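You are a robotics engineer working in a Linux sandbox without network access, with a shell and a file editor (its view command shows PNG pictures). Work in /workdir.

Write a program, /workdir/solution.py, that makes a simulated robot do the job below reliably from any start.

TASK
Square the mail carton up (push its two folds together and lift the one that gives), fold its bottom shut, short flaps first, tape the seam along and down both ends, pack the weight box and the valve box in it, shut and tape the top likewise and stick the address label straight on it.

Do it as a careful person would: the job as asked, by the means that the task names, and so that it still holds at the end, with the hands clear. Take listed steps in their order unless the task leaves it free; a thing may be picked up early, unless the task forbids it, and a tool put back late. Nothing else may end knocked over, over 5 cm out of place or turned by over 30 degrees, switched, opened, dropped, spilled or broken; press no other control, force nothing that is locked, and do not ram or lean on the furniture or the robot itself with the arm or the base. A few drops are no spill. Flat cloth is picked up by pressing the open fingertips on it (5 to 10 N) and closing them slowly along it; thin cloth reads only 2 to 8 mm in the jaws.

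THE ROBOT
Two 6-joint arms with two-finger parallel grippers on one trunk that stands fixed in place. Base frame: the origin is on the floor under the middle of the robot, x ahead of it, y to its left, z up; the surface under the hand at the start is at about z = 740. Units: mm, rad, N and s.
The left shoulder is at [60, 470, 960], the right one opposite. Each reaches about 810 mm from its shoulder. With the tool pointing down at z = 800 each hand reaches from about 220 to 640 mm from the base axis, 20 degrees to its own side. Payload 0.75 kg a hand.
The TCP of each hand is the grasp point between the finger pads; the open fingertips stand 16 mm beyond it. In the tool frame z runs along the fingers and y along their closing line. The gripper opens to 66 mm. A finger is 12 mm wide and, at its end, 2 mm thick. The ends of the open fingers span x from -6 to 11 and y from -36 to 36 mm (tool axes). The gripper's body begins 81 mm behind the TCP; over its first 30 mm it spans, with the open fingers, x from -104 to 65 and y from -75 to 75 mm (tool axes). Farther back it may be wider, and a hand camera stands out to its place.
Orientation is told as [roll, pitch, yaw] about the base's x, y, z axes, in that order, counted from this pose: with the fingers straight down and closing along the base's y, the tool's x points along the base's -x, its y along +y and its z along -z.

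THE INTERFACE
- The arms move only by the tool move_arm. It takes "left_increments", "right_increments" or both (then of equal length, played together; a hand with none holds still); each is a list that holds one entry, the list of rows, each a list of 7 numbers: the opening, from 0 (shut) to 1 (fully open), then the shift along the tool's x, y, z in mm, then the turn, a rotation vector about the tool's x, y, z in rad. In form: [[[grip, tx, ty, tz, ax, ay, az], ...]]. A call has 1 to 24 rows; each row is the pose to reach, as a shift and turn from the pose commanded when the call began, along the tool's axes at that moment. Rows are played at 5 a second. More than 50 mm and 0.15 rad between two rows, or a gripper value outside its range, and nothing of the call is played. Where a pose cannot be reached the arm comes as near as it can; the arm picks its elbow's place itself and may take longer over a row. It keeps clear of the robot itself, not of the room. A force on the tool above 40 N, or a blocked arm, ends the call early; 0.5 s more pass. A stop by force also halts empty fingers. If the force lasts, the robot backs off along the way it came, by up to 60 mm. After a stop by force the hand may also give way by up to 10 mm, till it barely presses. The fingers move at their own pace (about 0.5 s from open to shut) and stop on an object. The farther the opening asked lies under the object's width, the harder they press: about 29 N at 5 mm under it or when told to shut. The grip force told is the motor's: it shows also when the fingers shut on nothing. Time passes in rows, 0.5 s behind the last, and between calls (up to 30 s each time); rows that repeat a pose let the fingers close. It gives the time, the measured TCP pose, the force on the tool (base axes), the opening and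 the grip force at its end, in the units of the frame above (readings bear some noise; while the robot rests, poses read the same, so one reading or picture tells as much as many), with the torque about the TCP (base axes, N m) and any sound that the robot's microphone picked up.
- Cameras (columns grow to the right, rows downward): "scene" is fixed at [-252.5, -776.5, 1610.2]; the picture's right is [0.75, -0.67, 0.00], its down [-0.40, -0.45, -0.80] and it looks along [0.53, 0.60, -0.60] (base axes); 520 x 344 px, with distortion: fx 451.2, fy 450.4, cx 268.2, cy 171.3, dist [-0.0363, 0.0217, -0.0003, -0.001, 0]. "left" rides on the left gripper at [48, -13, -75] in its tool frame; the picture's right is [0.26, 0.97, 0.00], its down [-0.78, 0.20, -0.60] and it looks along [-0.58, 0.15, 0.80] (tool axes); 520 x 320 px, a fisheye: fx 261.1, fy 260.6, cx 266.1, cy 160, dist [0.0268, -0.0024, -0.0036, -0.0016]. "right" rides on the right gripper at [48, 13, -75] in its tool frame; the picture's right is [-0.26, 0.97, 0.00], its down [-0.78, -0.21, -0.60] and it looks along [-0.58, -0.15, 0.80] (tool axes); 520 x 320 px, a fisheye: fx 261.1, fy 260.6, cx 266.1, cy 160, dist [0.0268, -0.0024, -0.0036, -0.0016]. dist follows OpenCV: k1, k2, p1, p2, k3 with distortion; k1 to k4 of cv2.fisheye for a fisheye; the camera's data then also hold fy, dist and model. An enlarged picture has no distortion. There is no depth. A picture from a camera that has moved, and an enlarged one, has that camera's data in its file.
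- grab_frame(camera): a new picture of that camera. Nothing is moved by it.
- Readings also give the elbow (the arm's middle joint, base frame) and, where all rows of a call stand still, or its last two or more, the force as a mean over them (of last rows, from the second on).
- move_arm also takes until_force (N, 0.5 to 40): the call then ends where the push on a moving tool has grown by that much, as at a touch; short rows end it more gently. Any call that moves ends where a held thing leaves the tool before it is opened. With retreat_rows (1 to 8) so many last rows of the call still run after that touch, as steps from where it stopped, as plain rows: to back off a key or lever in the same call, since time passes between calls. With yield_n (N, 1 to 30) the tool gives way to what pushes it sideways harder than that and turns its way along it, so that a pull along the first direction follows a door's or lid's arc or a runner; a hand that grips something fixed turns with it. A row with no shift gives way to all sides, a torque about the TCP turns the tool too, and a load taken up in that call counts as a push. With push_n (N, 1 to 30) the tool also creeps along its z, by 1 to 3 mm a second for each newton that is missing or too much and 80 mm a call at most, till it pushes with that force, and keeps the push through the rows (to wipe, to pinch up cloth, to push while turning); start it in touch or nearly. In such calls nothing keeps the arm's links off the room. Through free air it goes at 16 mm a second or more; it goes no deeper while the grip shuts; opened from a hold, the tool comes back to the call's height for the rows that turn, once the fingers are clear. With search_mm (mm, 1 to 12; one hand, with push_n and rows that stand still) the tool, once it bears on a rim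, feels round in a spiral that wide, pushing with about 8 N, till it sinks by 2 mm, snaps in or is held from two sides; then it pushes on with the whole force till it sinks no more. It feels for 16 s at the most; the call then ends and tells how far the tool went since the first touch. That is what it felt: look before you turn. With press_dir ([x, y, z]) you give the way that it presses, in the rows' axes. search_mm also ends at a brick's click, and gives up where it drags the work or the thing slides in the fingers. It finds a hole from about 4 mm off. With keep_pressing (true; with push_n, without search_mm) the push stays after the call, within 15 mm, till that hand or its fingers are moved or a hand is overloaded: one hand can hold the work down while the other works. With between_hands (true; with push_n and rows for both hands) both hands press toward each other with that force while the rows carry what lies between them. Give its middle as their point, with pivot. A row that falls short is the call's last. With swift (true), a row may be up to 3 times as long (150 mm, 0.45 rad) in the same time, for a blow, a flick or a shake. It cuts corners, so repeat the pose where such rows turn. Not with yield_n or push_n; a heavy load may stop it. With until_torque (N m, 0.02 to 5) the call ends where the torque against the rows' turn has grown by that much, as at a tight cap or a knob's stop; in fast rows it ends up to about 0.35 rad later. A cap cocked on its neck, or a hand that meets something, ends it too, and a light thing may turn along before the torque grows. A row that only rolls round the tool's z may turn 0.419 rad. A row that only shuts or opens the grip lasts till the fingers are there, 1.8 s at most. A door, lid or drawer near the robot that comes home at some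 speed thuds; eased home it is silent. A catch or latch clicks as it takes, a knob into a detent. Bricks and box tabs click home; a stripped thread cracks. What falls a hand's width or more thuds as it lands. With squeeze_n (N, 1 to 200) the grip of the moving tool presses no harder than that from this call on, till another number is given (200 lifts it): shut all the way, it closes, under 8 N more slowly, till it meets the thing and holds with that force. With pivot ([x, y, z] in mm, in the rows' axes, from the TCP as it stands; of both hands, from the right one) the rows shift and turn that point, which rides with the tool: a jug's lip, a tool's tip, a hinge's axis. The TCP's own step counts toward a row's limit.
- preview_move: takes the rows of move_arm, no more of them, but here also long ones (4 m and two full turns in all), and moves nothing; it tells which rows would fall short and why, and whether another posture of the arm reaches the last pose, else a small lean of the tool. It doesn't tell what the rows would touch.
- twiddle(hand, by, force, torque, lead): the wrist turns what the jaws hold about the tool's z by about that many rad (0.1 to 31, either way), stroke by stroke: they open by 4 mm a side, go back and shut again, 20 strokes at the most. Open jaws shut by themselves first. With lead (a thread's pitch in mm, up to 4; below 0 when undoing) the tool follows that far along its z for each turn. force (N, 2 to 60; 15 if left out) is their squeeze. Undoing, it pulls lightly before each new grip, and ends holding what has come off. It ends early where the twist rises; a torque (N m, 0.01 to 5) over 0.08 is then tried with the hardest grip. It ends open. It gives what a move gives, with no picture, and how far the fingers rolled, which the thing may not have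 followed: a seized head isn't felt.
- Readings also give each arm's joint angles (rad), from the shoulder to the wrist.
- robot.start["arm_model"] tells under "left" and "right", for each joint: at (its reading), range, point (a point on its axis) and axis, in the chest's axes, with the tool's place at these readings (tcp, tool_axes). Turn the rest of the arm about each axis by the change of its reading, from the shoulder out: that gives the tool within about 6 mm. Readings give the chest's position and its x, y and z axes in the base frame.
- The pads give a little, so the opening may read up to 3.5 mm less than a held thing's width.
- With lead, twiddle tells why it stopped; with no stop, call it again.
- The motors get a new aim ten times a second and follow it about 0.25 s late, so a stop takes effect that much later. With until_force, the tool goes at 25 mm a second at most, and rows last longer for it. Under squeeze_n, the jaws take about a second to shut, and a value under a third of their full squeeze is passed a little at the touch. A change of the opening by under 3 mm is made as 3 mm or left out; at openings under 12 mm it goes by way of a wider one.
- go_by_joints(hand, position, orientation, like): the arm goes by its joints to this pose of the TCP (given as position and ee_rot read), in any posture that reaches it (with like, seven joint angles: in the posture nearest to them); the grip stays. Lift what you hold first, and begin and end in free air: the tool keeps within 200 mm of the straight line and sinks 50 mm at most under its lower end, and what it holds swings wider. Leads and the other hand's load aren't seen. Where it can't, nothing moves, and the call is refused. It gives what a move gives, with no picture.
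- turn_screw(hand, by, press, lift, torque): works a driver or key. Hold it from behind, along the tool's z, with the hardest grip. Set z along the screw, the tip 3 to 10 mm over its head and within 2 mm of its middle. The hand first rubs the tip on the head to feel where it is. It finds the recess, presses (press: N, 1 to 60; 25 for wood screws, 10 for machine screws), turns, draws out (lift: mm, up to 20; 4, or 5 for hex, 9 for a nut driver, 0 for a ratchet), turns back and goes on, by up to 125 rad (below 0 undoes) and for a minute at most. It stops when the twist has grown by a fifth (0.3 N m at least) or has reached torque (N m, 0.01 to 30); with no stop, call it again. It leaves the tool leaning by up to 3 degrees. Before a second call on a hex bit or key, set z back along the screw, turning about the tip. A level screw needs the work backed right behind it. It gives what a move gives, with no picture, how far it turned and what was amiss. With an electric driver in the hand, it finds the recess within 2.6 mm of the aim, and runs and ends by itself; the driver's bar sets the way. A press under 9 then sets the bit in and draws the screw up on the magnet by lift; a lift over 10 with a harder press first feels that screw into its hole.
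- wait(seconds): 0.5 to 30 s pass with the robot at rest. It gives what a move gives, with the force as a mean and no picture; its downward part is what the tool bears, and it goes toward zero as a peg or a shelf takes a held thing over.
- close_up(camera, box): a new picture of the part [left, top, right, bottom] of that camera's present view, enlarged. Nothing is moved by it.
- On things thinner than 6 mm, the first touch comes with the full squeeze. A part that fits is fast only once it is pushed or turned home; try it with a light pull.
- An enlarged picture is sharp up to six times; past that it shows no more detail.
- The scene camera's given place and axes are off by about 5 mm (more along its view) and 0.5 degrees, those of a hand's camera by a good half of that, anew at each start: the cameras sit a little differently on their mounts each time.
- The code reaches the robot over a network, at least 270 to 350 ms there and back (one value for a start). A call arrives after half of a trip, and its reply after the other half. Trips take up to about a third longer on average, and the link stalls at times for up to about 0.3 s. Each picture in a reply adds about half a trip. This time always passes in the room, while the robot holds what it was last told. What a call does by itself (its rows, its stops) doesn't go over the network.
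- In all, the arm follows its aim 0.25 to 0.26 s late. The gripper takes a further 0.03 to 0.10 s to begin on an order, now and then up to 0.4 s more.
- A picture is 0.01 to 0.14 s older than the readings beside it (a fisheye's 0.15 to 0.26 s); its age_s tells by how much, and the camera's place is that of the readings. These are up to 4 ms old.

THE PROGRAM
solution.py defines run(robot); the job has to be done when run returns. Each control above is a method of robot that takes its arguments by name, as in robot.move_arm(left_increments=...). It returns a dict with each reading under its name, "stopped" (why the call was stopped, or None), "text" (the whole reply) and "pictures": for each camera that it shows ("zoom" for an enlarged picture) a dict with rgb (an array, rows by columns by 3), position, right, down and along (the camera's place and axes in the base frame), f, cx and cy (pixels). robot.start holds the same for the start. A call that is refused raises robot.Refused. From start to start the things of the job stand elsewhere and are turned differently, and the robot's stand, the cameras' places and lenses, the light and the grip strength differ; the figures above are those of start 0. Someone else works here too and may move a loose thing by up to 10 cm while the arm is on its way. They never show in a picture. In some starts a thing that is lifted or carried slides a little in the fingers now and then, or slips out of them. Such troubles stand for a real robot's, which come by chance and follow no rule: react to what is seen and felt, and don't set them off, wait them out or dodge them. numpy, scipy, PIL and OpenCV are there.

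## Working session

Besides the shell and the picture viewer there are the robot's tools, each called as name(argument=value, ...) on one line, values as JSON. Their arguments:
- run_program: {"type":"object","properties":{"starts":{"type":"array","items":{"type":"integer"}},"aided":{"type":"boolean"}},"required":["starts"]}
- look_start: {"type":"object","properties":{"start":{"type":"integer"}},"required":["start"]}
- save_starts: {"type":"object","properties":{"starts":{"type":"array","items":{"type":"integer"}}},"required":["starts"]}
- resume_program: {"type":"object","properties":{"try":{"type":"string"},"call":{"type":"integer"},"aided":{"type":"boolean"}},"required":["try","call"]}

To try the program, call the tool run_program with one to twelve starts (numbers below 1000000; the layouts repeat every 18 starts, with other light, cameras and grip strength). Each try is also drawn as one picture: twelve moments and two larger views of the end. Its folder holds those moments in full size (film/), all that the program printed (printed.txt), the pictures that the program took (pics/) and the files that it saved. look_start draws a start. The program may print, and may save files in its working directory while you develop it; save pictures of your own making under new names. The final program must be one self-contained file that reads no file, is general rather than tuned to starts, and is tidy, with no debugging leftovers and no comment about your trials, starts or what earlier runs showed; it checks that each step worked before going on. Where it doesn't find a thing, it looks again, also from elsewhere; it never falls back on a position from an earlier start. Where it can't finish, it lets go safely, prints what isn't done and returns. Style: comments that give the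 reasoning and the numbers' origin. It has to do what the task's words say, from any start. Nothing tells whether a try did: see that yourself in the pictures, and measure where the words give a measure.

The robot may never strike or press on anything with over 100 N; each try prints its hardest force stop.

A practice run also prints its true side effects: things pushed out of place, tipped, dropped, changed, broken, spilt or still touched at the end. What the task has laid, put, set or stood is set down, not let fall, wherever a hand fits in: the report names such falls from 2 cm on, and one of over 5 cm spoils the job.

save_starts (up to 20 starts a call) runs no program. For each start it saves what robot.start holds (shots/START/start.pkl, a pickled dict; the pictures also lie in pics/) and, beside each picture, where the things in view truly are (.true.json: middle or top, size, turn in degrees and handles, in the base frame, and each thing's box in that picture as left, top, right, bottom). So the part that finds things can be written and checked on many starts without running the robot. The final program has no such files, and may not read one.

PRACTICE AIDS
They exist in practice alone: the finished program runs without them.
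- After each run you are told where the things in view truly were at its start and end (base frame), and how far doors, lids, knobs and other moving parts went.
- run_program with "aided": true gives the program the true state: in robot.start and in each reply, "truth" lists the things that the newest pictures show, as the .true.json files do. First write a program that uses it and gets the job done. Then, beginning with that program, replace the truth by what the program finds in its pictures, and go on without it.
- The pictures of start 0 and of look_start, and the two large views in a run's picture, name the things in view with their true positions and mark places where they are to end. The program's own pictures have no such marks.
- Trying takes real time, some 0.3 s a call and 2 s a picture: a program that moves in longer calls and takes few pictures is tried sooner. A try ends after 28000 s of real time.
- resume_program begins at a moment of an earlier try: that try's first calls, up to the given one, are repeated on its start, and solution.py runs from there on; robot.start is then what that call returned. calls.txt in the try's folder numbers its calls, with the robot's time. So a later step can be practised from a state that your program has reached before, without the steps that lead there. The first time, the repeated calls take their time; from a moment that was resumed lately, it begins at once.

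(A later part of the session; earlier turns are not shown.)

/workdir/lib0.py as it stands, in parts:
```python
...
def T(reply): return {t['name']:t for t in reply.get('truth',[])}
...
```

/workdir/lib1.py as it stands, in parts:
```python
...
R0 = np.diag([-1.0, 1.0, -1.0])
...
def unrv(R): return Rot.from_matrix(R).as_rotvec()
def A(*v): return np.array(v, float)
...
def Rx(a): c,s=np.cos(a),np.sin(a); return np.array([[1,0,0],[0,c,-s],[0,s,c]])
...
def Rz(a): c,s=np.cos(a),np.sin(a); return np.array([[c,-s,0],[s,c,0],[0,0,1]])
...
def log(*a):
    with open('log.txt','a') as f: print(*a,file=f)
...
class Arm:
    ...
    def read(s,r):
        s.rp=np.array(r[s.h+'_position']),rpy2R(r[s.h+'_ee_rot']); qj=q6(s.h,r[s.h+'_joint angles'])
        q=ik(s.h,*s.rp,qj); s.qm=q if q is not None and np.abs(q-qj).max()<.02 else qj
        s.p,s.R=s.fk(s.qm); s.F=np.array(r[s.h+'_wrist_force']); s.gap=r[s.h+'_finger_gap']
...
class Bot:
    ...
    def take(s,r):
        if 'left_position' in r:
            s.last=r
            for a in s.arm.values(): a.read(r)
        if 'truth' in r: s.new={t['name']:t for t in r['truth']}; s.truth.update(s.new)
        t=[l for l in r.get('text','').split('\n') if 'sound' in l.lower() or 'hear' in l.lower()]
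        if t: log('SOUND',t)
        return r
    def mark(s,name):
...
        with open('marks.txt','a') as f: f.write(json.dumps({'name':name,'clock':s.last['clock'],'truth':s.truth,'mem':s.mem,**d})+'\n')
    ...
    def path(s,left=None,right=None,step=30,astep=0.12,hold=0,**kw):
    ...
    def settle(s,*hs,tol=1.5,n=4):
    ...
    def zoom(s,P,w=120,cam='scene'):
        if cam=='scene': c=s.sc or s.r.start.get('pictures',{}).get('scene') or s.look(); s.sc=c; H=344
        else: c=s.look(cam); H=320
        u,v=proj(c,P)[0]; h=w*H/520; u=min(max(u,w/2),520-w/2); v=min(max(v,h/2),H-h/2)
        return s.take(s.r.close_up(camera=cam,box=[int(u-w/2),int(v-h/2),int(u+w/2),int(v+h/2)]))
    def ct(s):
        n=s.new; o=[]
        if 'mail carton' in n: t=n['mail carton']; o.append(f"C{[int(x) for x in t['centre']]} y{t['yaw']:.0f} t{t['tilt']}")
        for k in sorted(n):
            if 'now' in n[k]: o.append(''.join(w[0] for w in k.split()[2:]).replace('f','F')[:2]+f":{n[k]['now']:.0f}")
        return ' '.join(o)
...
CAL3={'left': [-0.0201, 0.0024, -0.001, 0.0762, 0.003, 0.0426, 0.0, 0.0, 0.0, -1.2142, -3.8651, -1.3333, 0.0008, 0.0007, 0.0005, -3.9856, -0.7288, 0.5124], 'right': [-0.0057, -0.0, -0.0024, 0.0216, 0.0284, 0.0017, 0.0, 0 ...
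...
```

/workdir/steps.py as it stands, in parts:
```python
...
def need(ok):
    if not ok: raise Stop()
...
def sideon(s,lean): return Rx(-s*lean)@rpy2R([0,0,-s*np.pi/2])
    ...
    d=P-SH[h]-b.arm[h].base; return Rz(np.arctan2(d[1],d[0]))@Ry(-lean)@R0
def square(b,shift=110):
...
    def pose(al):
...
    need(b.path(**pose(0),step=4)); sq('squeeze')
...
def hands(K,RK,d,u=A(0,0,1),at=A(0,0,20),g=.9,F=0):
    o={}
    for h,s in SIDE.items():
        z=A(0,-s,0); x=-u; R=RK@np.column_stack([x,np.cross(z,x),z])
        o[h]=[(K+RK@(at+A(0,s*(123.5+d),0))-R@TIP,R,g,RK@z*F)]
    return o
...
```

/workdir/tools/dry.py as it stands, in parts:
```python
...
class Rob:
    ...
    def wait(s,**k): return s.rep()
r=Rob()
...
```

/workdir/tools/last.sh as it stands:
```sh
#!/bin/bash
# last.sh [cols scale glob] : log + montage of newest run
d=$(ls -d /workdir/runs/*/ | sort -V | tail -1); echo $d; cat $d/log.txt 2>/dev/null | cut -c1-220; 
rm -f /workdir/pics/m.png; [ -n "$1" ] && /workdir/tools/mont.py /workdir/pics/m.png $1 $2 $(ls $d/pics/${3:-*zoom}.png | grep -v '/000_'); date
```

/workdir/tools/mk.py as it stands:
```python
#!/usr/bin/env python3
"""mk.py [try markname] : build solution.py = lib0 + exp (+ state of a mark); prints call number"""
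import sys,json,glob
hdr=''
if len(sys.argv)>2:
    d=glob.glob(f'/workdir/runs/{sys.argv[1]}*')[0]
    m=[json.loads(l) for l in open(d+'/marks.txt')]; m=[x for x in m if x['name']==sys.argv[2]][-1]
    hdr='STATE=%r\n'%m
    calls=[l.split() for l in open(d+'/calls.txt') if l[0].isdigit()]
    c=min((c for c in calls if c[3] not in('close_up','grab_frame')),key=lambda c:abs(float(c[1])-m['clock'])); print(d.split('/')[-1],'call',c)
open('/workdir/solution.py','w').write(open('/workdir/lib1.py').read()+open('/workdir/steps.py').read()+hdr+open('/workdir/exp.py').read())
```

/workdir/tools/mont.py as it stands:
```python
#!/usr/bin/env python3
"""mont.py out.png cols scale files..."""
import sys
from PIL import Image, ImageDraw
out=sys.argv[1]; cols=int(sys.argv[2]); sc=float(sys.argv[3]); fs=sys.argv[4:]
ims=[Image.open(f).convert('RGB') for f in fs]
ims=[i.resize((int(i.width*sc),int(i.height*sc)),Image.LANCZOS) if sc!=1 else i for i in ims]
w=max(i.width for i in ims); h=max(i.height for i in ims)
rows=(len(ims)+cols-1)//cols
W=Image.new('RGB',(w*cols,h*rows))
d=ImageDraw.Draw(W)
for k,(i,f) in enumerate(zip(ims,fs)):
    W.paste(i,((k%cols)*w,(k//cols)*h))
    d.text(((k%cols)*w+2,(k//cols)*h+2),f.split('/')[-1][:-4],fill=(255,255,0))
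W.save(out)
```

```bash
cd /workdir
python3 - <<'E'
s=open('steps.py').read()
a=s.index("def square("); b=s.index("def hands(")
s=s[:a]+'''def square(b,shift=110):
    c=b.truth['mail carton']; S=Rz(RAD(c['yaw']+90)); C=A(*c['centre'][:2],740); PT={'left':A(-6,0,16),'right':A(2,-33,16)}
    def left(Y,Z,lean=.3): R=S@sideon(1,lean); return (C+S@A(0,Y,Z)-R@PT['left'],R,.6)
    def right(Y,Z,lean=.3): R=S@Rx(lean)@R0; return (C+S@A(0,Y,Z)-R@PT['right'],R,1)
    def at(h): a=b.arm[h]; return S.T@(a.p+a.R@PT[h]-C)
    def sq(tag): log(tag,at('left'),at('right'),'d%.1f'%np.linalg.norm(at('left')-at('right')),b.Rt.F,b.ct()[:27],[t['now'] for k,t in b.new.items() if k.endswith('left wall')])
    need(b.path(left=[left(130,150)],right=[right(-300,150)]))
    need(b.path(left=[left(130,15)],right=[right(-300,18)],step=20)); b.settle()
    need(b.path(left=[left(126,2)],right=[right(-295,9)],step=5)); b.settle('right',tol=1); sq('low')
    def cradle(al,Yl,o,press):
        a=RAD(al); k=np.clip((al-14)/16,0,1); y=min(4-3.5*np.sin(a),16/np.tan(a+.01)-3.5/np.sin(a+.01) if al>45 else 9)
        return right(Yl-236-167*np.cos(a)+k*y+o,max(9,4+170*np.sin(a)-k*16-press))
    def pose(al):
        k=np.clip((al-20)/70,0,1); yl=116-shift*k; ll=.3+.55*k; o=np.interp(al,(8,30,60,90),(16,12,5,2))
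        return {'left':[left(yl-o,max(2,12*np.sin(ll)-.5),ll)],'right':[cradle(al,yl,o,np.interp(al,(20,40),(0,4)))]}
    need(b.path(**pose(0),step=4)); sq('squeeze')
    for al in (8,16,23,30,40,50,60,75,90): need(b.path(**pose(al),step=7)); sq(al)
    b.zoom(C+A(0,-200,120),200)
    Yl=116-shift
    need(b.path(right=[cradle(94,Yl,2,12)],step=3)); sq('press')
    need(b.path(left=[left(Yl+40,14,.85),left(Yl+50,100,.7),left(250,250,.3)],step=20)); sq('left off')
    for hold in (0,10,30):
        for al in (105,120,135): need(b.path(right=[cradle(al-7,Yl,0,9),cradle(al,Yl,0,9)],step=10)); sq(al)
        if hold: b.take(b.r.wait(seconds=hold))
        need(b.path(right=[cradle(al,Yl,-3,-2) for al in range(130,69,-10)]+[cradle(70,Yl,-10,-50)],step=10)); sq('free')
        if hold<30: need(b.path(right=[cradle(90,Yl,-25,-10),cradle(90,Yl,-15,8),cradle(90,Yl,0,12)],step=10)); sq('again')
    b.mem['K']=[*(C+S@A(0,Yl-116,88.5)).tolist(),unrv(S)[2]]
'''+s[b:]
open('steps.py','w').write(s)
E
cat > exp.py <<'E'
def run(robot):
    b=Bot(robot,CAL3); square(b); b.mark('sq')
E
tools/mk.py && tools/dry.py
```

```text
dry ok: 44 calls 83 s
```

run_program(starts=[3], aided=true)

```text
start 3: the program crashed; ended at 23 s after 15 calls; force stops 1, the hardest at 44 N; side effects: mo carton is still touched; mo carton right is still touched; mo carton left is still touched; picture: runs/038_start3/film.png
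truly, at the start (base frame, mm): mail carton middle [390.0, -115.0, 742.0], turned -90.0 degrees; weight box middle [420.0, 183.0, 758.0], turned -107.0 degrees; mail carton inside top [345.0, -115.0, 828.0], turned -90.0 degrees; valve box middle [277.0, 147.0, 760.0], turned 64.0 degrees; address label middle [515.0, 130.0, 815.0], turned -90.0 degrees; mail carton left bottom flap middle [300.0, -80.0, 749.0], turned to 0.0 degrees (shut 90.0, open 0.0); label feeder middle [541.0, 130.0, 777.0], turned -90.0 degrees; mail carton front bottom flap middle [296.0, -115.0, 742.0], turned to 0.0 degrees (shut 90.0, open 0.0); mail carton left wall middle [390.0, -80.0, 749.0], turned to 2.0 degrees (shut 90.0, open 0.0); mail carton back bottom flap middle [296.0, -285.0, 752.0], turned to 0.0 degrees (shut 90.0, open 0.0); mail carton left top flap middle [480.0, -80.0, 749.0], turned to 0.0 degrees (shut 90.0, open 0.0); mail carton back wall middle [390.0, -285.0, 752.0], turned to 178.0 degrees (shut 90.0, open 0.0); mail carton front top flap middle [484.0, -115.0, 742.0], turned to 0.0 degrees (shut 90.0, open 0.0); mail carton back top flap middle [484.0, -285.0, 752.0], turned to 0.0 degrees (shut 90.0, open 0.0)
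truly, at the end (base frame, mm): mail carton middle [401.0, -117.0, 760.0], turned -91.0 degrees; weight box middle [420.0, 183.0, 758.0], turned -107.0 degrees; mail carton inside top [357.0, -103.0, 846.0], turned -91.0 degrees; valve box middle [277.0, 147.0, 760.0], turned 64.0 degrees; address label middle [515.0, 130.0, 815.0], turned -90.0 degrees; mail carton left wall middle [402.0, -81.0, 762.0], turned to 2.0 degrees (shut 90.0, open 0.0); mail carton back wall middle [400.0, -283.0, 796.0], turned to 178.0 degrees (shut 90.0, open 0.0); mail carton right bottom flap middle [309.0, -318.0, 794.0], turned to -0.0 degrees (shut 90.0, open 0.0); mail carton left top flap middle [492.0, -82.0, 762.0], turned to 0.0 degrees (shut 90.0, open 0.0); mail carton left bottom flap middle [312.0, -80.0, 761.0], turned to 0.0 degrees (shut 90.0, open 0.0); mail carton back bottom flap middle [306.0, -282.0, 796.0], turned to 0.0 degrees (shut 90.0, open 0.0); mail carton back top flap middle [494.0, -284.0, 796.0], turned to 0.0 degrees (shut 90.0, open 0.0); mail carton front top flap middle [495.0, -118.0, 761.0], turned to 0.0 degrees (shut 90.0, open 0.0); mail carton front bottom flap middle [308.0, -116.0, 760.0], turned to 0.0 degrees (shut 90.0, open 0.0); red tape gun middle [364.0, -556.0, 769.0], turned 10.0 degrees; label feeder middle [541.0, 130.0, 777.0], turned -90.0 degrees
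truly, parts that move: mail carton left bottom flap turns from 90 (shut) to 0 (open) degrees: 0 at the start, 0 to 0 on the way, 0 at the end; mail carton front bottom flap turns from 90 (shut) to 0 (open) degrees: 0 at the start, 0 to 0 on the way, 0 at the end; mail carton left wall turns from 90 (shut) to 0 (open) degrees: 2 at the start, 2 to 2 on the way, 2 at the end; mail carton back bottom flap turns from 90 (shut) to 0 (open) degrees: 0 at the start, 0 to 0 on the way, 0 at the end; mail carton left top flap turns from 90 (shut) to 0 (open) degrees: 0 at the start, 0 to 0 on the way, 0 at the end; mail carton back wall turns from 90 (shut) to 0 (open) degrees: 178 at the start, 178 to 178 on the way, 178 at the end; mail carton front top flap turns from 90 (shut) to 0 (open) degrees: 0 at the start, 0 to 0 on the way, 0 at the end; mail carton back top flap turns from 90 (shut) to 0 (open) degrees: 0 at the start, 0 to 0 on the way, 0 at the end
Traceback (most recent call last):
  File "solution.py", line 313, in run
    b=Bot(robot,CAL3); square(b); b.mark('sq')
                       ~~~~~~^^^
  File "solution.py", line 260, in square
    for al in (8,16,23,30,40,50,60,75,90): need(b.path(**pose(al),step=7)); sq(al)
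                                           ~~~~^^^^^^^^^^^^^^^^^^^^^^^^^^^
  File "solution.py", line 234, in need
    if not ok: raise Stop()
               ^^^^^^^^^^^^
<run_path>.Stop
```

```bash
cd /workdir && tools/last.sh
```

```text
/workdir/runs/038_start3/
low [  0.8 126.    4.1] [  -0.7 -293.9    8. ] d419.9 [ 3.4 -0.5  3. ] C[390, -115, 742] y-90 t0 b [2.0]
squeeze [  8.1 115.2   3.3] [   2.3 -289.8    6.6] d405.1 [ -6.3 -23.4   4.8] C[397, -116, 742] y-90 t0 b [2.0]
8 [  8.6 115.2   3.3] [   2.4 -289.3   25.3] d405.2 [ -2.3 -21.   -5.3] C[397, -116, 747] y-90 t3 b [2.0]
16 [  8.6 115.5   3.6] [   3.  -287.2   48. ] d405.1 [ -0.5 -23.3  -4.3] C[398, -115, 754] y-90 t6 b [2.0]
23 [  8.9 115.5   3.7] [   3.1 -285.6   59.9] d405.1 [ -1.7 -24.   -3.3] C[398, -115, 757] y-90 t7 b [2.0]
STOPPED 23.3 stopped in row 2 (left hand): the force on the tool passed its limit at 44 N (the readings are from after the stop); the commanded pose is now the measured one
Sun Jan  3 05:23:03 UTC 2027
```

```bash
cd /workdir && cat lib1.py
```

```text
import json
import numpy as np
from scipy.spatial.transform import Rotation as Rot
R0 = np.diag([-1.0, 1.0, -1.0])
def rpy2R(e): return Rot.from_euler('xyz', e).as_matrix() @ R0
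def R2rpy(R): return Rot.from_matrix(R @ R0).as_euler('xyz')
def rv(v): return Rot.from_rotvec(v).as_matrix()
def unrv(R): return Rot.from_matrix(R).as_rotvec()
def A(*v): return np.array(v, float)
def unit(v): v=np.asarray(v,float); return v/np.linalg.norm(v)
def frame(z, y):
    z=unit(z); y=np.asarray(y,float); y=unit(y-z*(y@z)); return np.column_stack([np.cross(y,z),y,z])
def Rx(a): c,s=np.cos(a),np.sin(a); return np.array([[1,0,0],[0,c,-s],[0,s,c]])
def Ry(a): c,s=np.cos(a),np.sin(a); return np.array([[c,0,s],[0,1,0],[-s,0,c]])
def Rz(a): c,s=np.cos(a),np.sin(a); return np.array([[c,-s,0],[s,c,0],[0,0,1]])
D=np.degrees; RAD=np.radians
np.set_printoptions(precision=1, suppress=True, linewidth=200)
def log(*a):
    with open('log.txt','a') as f: print(*a,file=f)
SH={'left':A(60,470,960),'right':A(60,-470,960)}
LO=A(-3.054,-1.815,0.035,-3.054,-1.8326,-3.054); HI=A(3.054,1.2217,3.1067,3.054,2.199,3.054)
L1=np.hypot(60,300); A1=np.arctan2(60,300)
TOOL=np.array([[0,0,1.],[0,1,0],[-1,0,0]])
def q6(h,q):
    q=np.delete(np.asarray(q,float),2)
    return q*(A(-1,1,1,-1,1,-1) if h=='left' else 1)
def fk(h,q):
    Ra=Rz(q[0])@Ry(q[1]); e=SH[h]+Ra@A(60,0,300); Rb=Ra@Ry(q[2]-np.pi/2); w=e+Rb@A(300,0,0)
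    Rc=Rb@Rx(q[3])@Ry(q[4])@Rx(q[5]); return w+Rc@A(200,0,0),Rc@TOOL,e,w
def ik(h,p,R,near=None):
    w=np.asarray(p)-R[:,2]*200-SH[h]; r=np.hypot(w[0],w[1]); d=np.hypot(r,w[2])
    if d>L1+300-0.01 or d<40: return None
    q1=np.arctan2(w[1],w[0]); a=np.arctan2(r,w[2])
    q2=a-np.arccos((L1**2+d*d-300**2)/(2*L1*d))-A1
    q3=np.pi-np.arccos((L1**2+300**2-d*d)/(2*L1*300))+A1
    M=(Rz(q1)@Ry(q2+q3-np.pi/2)).T@R@TOOL.T
    sols=[]
    for sg in (1,-1):
        q5=sg*np.arccos(np.clip(M[0,0],-1,1)); q4=np.arctan2(sg*M[1,0],-sg*M[2,0]); q6_=np.arctan2(sg*M[0,1],sg*M[0,2])
        sols.append(A(q1,q2,q3,q4,q5,q6_))
    if near is None: return sols
    if M[0,0]>np.cos(.06):
        N=Rx(-near[3])@M; q5=np.arctan2(-N[2,0],N[0,0]); N=Ry(-q5)@N
        return A(q1,q2,q3,near[3],q5,np.arctan2(N[2,1],N[1,1]))
    return min(sols,key=lambda q:np.abs(q-near)[3:].sum())
def margin(q): return -9 if q is None else float(np.minimum(q-LO,HI-q).min())
def proj(c,P):
    d=np.atleast_2d(np.asarray(P,float))-c['position']; x=d@c['right']; y=d@c['down']; z=d@c['along']
    if c.get('model')=='fisheye':
        r=np.hypot(x,y)+1e-9; t=np.arctan2(r,z); k=c['dist']; td=t*(1+k[0]*t**2+k[1]*t**4+k[2]*t**6+k[3]*t**8); a,b=x/r*td,y/r*td
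    else:
        a,b=x/z,y/z
        if c.get('model')=='radial':
            k=c['dist']; r2=a*a+b*b; m=1+k[0]*r2+k[1]*r2**2+k[4]*r2**3
            a,b=a*m+2*k[2]*a*b+k[3]*(r2+2*a*a), b*m+k[2]*(r2+2*b*b)+2*k[3]*a*b
    return np.column_stack([c['cx']+c['f']*a,c['cy']+c.get('fy',c['f'])*b])
def rays(c,uv):
    uv=np.atleast_2d(np.asarray(uv,float)); a=(uv[:,0]-c['cx'])/c['f']; b=(uv[:,1]-c['cy'])/c.get('fy',c['f'])
    if c.get('model')=='fisheye':
        td=np.hypot(a,b)+1e-12; t=td.copy(); k=c['dist']
        for _ in range(8): t=td/(1+k[0]*t**2+k[1]*t**4+k[2]*t**6+k[3]*t**8)
        d=np.column_stack([np.sin(t)*a/td,np.sin(t)*b/td,np.cos(t)])
    else:
        x,y=a.copy(),b.copy()
        if c.get('model')=='radial':
            k=c['dist']
            for _ in range(6):
                r2=x*x+y*y; m=1+k[0]*r2+k[1]*r2**2+k[4]*r2**3
                x,y=(a-2*k[2]*x*y-k[3]*(r2+2*x*x))/m,(b-k[2]*(r2+2*y*y)-2*k[3]*x*y)/m
        d=np.column_stack([x,y,np.ones_like(x)])
    d=d@np.array([c['right'],c['down'],c['along']]); return d/np.linalg.norm(d,axis=1,keepdims=True)
def onplane(c,uv,z):
    d=rays(c,uv); p=np.asarray(c['position']); return p+d*((z-p[2])/d[:,2])[:,None]
HANDS=('left','right')
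KP=A(140,225,225,100,135,30)
def axes(h,q):
    Ra=Rz(q[0]); Rb=Ra@Ry(q[1]+q[2]-np.pi/2); Rc=Rb@Rx(q[3]); p,R,e,w=fk(h,q)
    return p,R,e,w,np.array([[0,0,1],Ra[:,1],Ra[:,1],Rb[:,0],Rc[:,1],R[:,2]]),np.array([SH[h],SH[h],e,w,w,w])
def give(h,q,f):
    p,R,e,w,ax,at=axes(h,q); return np.einsum('ij,ij->i',ax,np.cross(p+16*R[:,2]-at,f))/1e3/KP
def lag(h,q,play):
    p,R,e,w,ax,at=axes(h,q); up=A(0,0,9.81e-3); c=w+90*R[:,2]-15*R[:,0]
    g2=ax[1]@np.cross(.8*(c-at[1])+.6*(w-at[1])+.9*(e-at[1]),up); g3=ax[2]@np.cross(.8*(c-e)+.6*(w-e),up)
    return -(play*A(3.4,8+1.4*abs(g2),8,4.3,4,4.8)+A(0,2.45*g2,1.15*g3,0,0,0))/1e3
class Arm:
    def __init__(s,h):
        s.h=h; s.off=np.zeros(6); s.base=np.zeros(3); s.crot=np.zeros(3); s.cpos=np.zeros(3)
        s.play=np.zeros(6); s.bias=np.zeros(6); s.f=np.zeros(3); s.grip=1.0
    def fk(s,q): p,R=fk(s.h,q+s.off)[:2]; return p+s.base,R
    def ik(s,p,R,near=None):
        q=ik(s.h,np.asarray(p)-s.base,R,(s.q if near is None else near)+s.off); return None if q is None else q-s.off
    def read(s,r):
        s.rp=np.array(r[s.h+'_position']),rpy2R(r[s.h+'_ee_rot']); qj=q6(s.h,r[s.h+'_joint angles'])
        q=ik(s.h,*s.rp,qj); s.qm=q if q is not None and np.abs(q-qj).max()<.02 else qj
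        s.p,s.R=s.fk(s.qm); s.F=np.array(r[s.h+'_wrist_force']); s.gap=r[s.h+'_finger_gap']
    def sync(s): s.q=s.qm.copy(); s.sent=s.rp; s.play[:]=0; s.f=np.zeros(3)
    @property
    def aim(s): return s.fk(s.q)
class Bot:
    def __init__(s,robot,cal=None):
        s.r=robot; s.arm={h:Arm(h) for h in HANDS}; s.L,s.Rt=s.arm['left'],s.arm['right']; s.truth={}; s.sc=None
        for h,a in s.arm.items():
            if cal: x=np.array(cal[h]); a.off,a.base,a.crot,a.cpos=x[:6],x[9:12],x[12:15],x[15:18]
        s.take(robot.start)
        for a in s.arm.values(): a.sync(); a.sent=(a.rp[0]+A(0,0,5.5),R0)
        if 'STATE' in globals():
            for h,a in s.arm.items():
                for k,v in STATE[h].items(): setattr(a,k,(np.array(v[0]),np.array(v[1])) if k=='sent' else np.array(v) if k!='grip' else v)
            s.truth={**STATE['truth'],**s.truth}; s.mem=STATE.get('mem',{})
        else: s.mem={}
    def take(s,r):
        if 'left_position' in r:
            s.last=r
            for a in s.arm.values(): a.read(r)
        if 'truth' in r: s.new={t['name']:t for t in r['truth']}; s.truth.update(s.new)
        t=[l for l in r.get('text','').split('\n') if 'sound' in l.lower() or 'hear' in l.lower()]
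        if t: log('SOUND',t)
        return r
    def mark(s,name):
        d={h:{'q':a.q.tolist(),'sent':[a.sent[0].tolist(),a.sent[1].tolist()],'play':a.play.tolist(),'bias':a.bias.tolist(),'f':a.f.tolist(),'grip':a.grip} for h,a in s.arm.items()}
        with open('marks.txt','a') as f: f.write(json.dumps({'name':name,'clock':s.last['clock'],'truth':s.truth,'mem':s.mem,**d})+'\n')
    def send(s,J,**kw):
        """J: hand -> list of (q,grip,f), equal length"""
        N=len(next(iter(J.values()))); rows={h:[] for h in J}; prev={h:(s.arm[h].q+give(h,s.arm[h].q,s.arm[h].f),s.arm[h].play,s.arm[h].sent) for h in J}
        for k in range(N):
            nxt={}; n=1
            for h in J:
                a=s.arm[h]; q,g,f=J[h][k]; q=q+give(h,q,f); q0,pl,(p0,Ra)=prev[h]; pl=np.clip(pl+(q-q0)/.002,-1,1)
                p,R=fk(h,q-lag(h,q,pl)-a.bias)[:2]; nxt[h]=(q,pl,(p,R))
                n=max(n,int(np.linalg.norm(p-p0)/49)+1,int(np.linalg.norm(unrv(Ra.T@R))/.147)+1)
            for h in J:
                p0,Ra=prev[h][2]; q,pl,(p,R)=nxt[h]
                for i in range(1,n+1): rows[h].append((p0+(p-p0)*i/n,Ra@rv(unrv(Ra.T@R)*i/n),J[h][k][1],J[h][k][0],pl,J[h][k][2]))
            prev=nxt
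        N=len(next(iter(rows.values())))
        for i in range(0,N,24):
            args={}
            for h in J:
                p0,Ra=s.arm[h].sent
                args[h+'_increments']=[[[float(g),*map(float,Ra.T@(p-p0)),*map(float,unrv(Ra.T@R))] for p,R,g,*_ in rows[h][i:i+24]]]
            r=s.take(s.r.move_arm(**args,**kw))
            for h in J:
                a=s.arm[h]; p,R,a.grip,a.q,a.play,a.f=rows[h][i:i+24][-1]; a.sent=(p,R); a.play=a.play.copy()
            for h in J:
                a=s.arm[h]
                if not r['stopped']: open('data.jsonl','a').write(json.dumps([h,ik(h,*a.sent,a.qm).tolist(),a.qm.tolist(),r[h+'_wrist_force'],r[h+'_wrist_torque'],a.play.tolist()])+'\n')
            if r['stopped']:
                log('STOPPED',r['clock'],r['stopped'][:160])
                for h in J: s.arm[h].sync()
                return False
        return True
    def path(s,left=None,right=None,step=30,astep=0.12,hold=0,**kw):
        W={h:w for h,w in (('left',left),('right',right)) if w is not None}
        cur={h:(*s.arm[h].aim,s.arm[h].grip,s.arm[h].f) for h in W}; J={h:[] for h in W}; q={h:s.arm[h].q for h in W}
        for k in range(len(next(iter(W.values())))):
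            n=1; nxt={}
            for h in W:
                nxt[h]=tuple(c if w is None else w for c,w in zip(cur[h],(*W[h][k],np.zeros(3))))
                n=max(n,int(np.ceil(np.linalg.norm(nxt[h][0]-cur[h][0])/step)),int(np.ceil(np.linalg.norm(unrv(cur[h][1].T@nxt[h][1]))/astep)),int(np.ceil(np.linalg.norm(nxt[h][3]-cur[h][3])/4)))
            for h in W:
                p0,Ra,g0,f0=cur[h]; p,R,g,f=nxt[h]; w=unrv(Ra.T@R)
                for i in range(1,n+1):
                    pp,RR=p0+(p-p0)*i/n,Ra@rv(w*i/n); q2=s.arm[h].ik(pp,RR,q[h])
                    if margin(q2)<0.02 or np.abs(q2-q[h]).max()>1.0:
                        log('UNREACHABLE',h,pp,D(R2rpy(RR)),None if q2 is None else D(q2),D(q[h])); raise RuntimeError('unreachable')
                    q[h]=q2; J[h].append((q2,g,f0+(f-f0)*i/n))
            cur=nxt
        for h in W: J[h]+=[J[h][-1]]*hold
        return s.send(J,**kw)
    def go(s,h,p=None,R=None,g=None,f=A(0,0,0),**kw): return s.path(**{h:[(p,R,g,f)]},**kw)
    def jgo(s,left=None,right=None,branch=None,**kw):
        W={h:w for h,w in (('left',left),('right',right)) if w is not None}; Q={}
        for h,(p,R,g) in W.items():
            a=s.arm[h]; sols=ik(h,p-a.base,R)
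            if sols is None: log('UNREACHABLE j',h,p); raise RuntimeError('unreachable')
            Q[h]=(min(sols,key=lambda q:abs(q[3])+.3*abs(q[5])+9*(margin(q-a.off)<.1)) if branch is None else sols[branch])-a.off
            if margin(Q[h])<0.02: log('UNREACHABLE j',h,D(Q[h])); raise RuntimeError('unreachable')
        n=int(max(np.abs((Q[h]-s.arm[h].q)/A(.07,.07,.07,.12,.12,.14)).max() for h in W))+1
        return s.send({h:[(s.arm[h].q+(Q[h]-s.arm[h].q)*k/n,s.arm[h].grip if W[h][2] is None else W[h][2],np.zeros(3)) for k in range(1,n+1)] for h in W},**kw)
    def settle(s,*hs,tol=1.5,n=4):
        hs=hs or HANDS
        for it in range(n):
            J={}
            for h in hs:
                a=s.arm[h]; p,R=a.aim
                if np.linalg.norm(a.p-p)<tol and np.linalg.norm(unrv(a.R.T@R))<tol*.012: continue
                e=a.q-a.qm; m=np.abs(e)>.0012*tol
                same=np.sign(e)*a.play>.5
                a.bias[m]=np.clip(a.bias-np.where(same,.9,.4)*e,-.025,.025)[m]; a.play[m]=np.sign(e[m]); J[h]=[(a.q,a.grip,a.f)]
            if not J: break
            s.send(J)
        return it
    def show(s,tag='',hs=HANDS):
        log(tag,*[f"{h[0]} p{s.arm[h].p} e{s.arm[h].p-s.arm[h].aim[0]} F{s.arm[h].F} g{s.arm[h].gap}" for h in hs])
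    def look(s,cam='scene'):
        c=s.take(s.r.grab_frame(camera=cam))['pictures'][cam]
        if cam=='scene': s.sc=c; return c
        return s.fix(cam,c)
    def fix(s,h,c):
        a=s.arm[h]; p0,Ra=a.rp; Dm=a.R@rv(a.crot)@Ra.T; d=dict(c); d['position']=a.p+a.R@(Ra.T@(np.array(c['position'])-p0)+a.cpos)
        for k in ('right','down','along'): d[k]=Dm@np.array(c[k])
        return d
    def zoom(s,P,w=120,cam='scene'):
        if cam=='scene': c=s.sc or s.r.start.get('pictures',{}).get('scene') or s.look(); s.sc=c; H=344
        else: c=s.look(cam); H=320
        u,v=proj(c,P)[0]; h=w*H/520; u=min(max(u,w/2),520-w/2); v=min(max(v,h/2),H-h/2)
        return s.take(s.r.close_up(camera=cam,box=[int(u-w/2),int(v-h/2),int(u+w/2),int(v+h/2)]))
    def ct(s):
        n=s.new; o=[]
        if 'mail carton' in n: t=n['mail carton']; o.append(f"C{[int(x) for x in t['centre']]} y{t['yaw']:.0f} t{t['tilt']}")
        for k in sorted(n):
            if 'now' in n[k]: o.append(''.join(w[0] for w in k.split()[2:]).replace('f','F')[:2]+f":{n[k]['now']:.0f}")
        return ' '.join(o)
def gunR(trav,lean):
    t=A(np.cos(trav),np.sin(trav),0); up=A(0,0,1)
    x=-(up*np.cos(lean)+t*np.sin(lean)); z=np.cross(up,t); y=np.cross(z,x); return np.column_stack([x,y,z])
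CAL3={'left': [-0.0201, 0.0024, -0.001, 0.0762, 0.003, 0.0426, 0.0, 0.0, 0.0, -1.2142, -3.8651, -1.3333, 0.0008, 0.0007, 0.0005, -3.9856, -0.7288, 0.5124], 'right': [-0.0057, -0.0, -0.0024, 0.0216, 0.0284, 0.0017, 0.0, 0.0, 0.0, 5.6124, -1.0861, 1.0973, -0.0025, -0.0036, -0.0005, -4.1459, 1.1326, 1.7627]}
def kpose(b):
    """carton frame from the truth (X to top, Y left, Z back wall)"""
    P=[];Q=[]
    for k,t in b.new.items():
        w=k.split()
        if k=='mail carton': P.append(A(0,0,-86.75)); Q.append(t['centre'])
        elif w[:2]==['mail','carton'] and w[2]!='inside':
            p={'left':A(0,121.75,0),'right':A(0,-121.75,0),'front':A(0,0,-86.75),'back':A(0,0,86.75)}[w[2]]
            if w[3]=='wall': P.append(p); Q.append(t['centre'])
            else: P.append(p+A((47 if p[1] else 51)*(1 if w[3]=='top' else -1),0,0)); Q.append(t['pivot'])
    P,Q=A(*P),A(*Q); R=Rot.align_vectors(Q-Q.mean(0),P-P.mean(0))[0].as_matrix()
    return Q.mean(0)-R@P.mean(0),R
```

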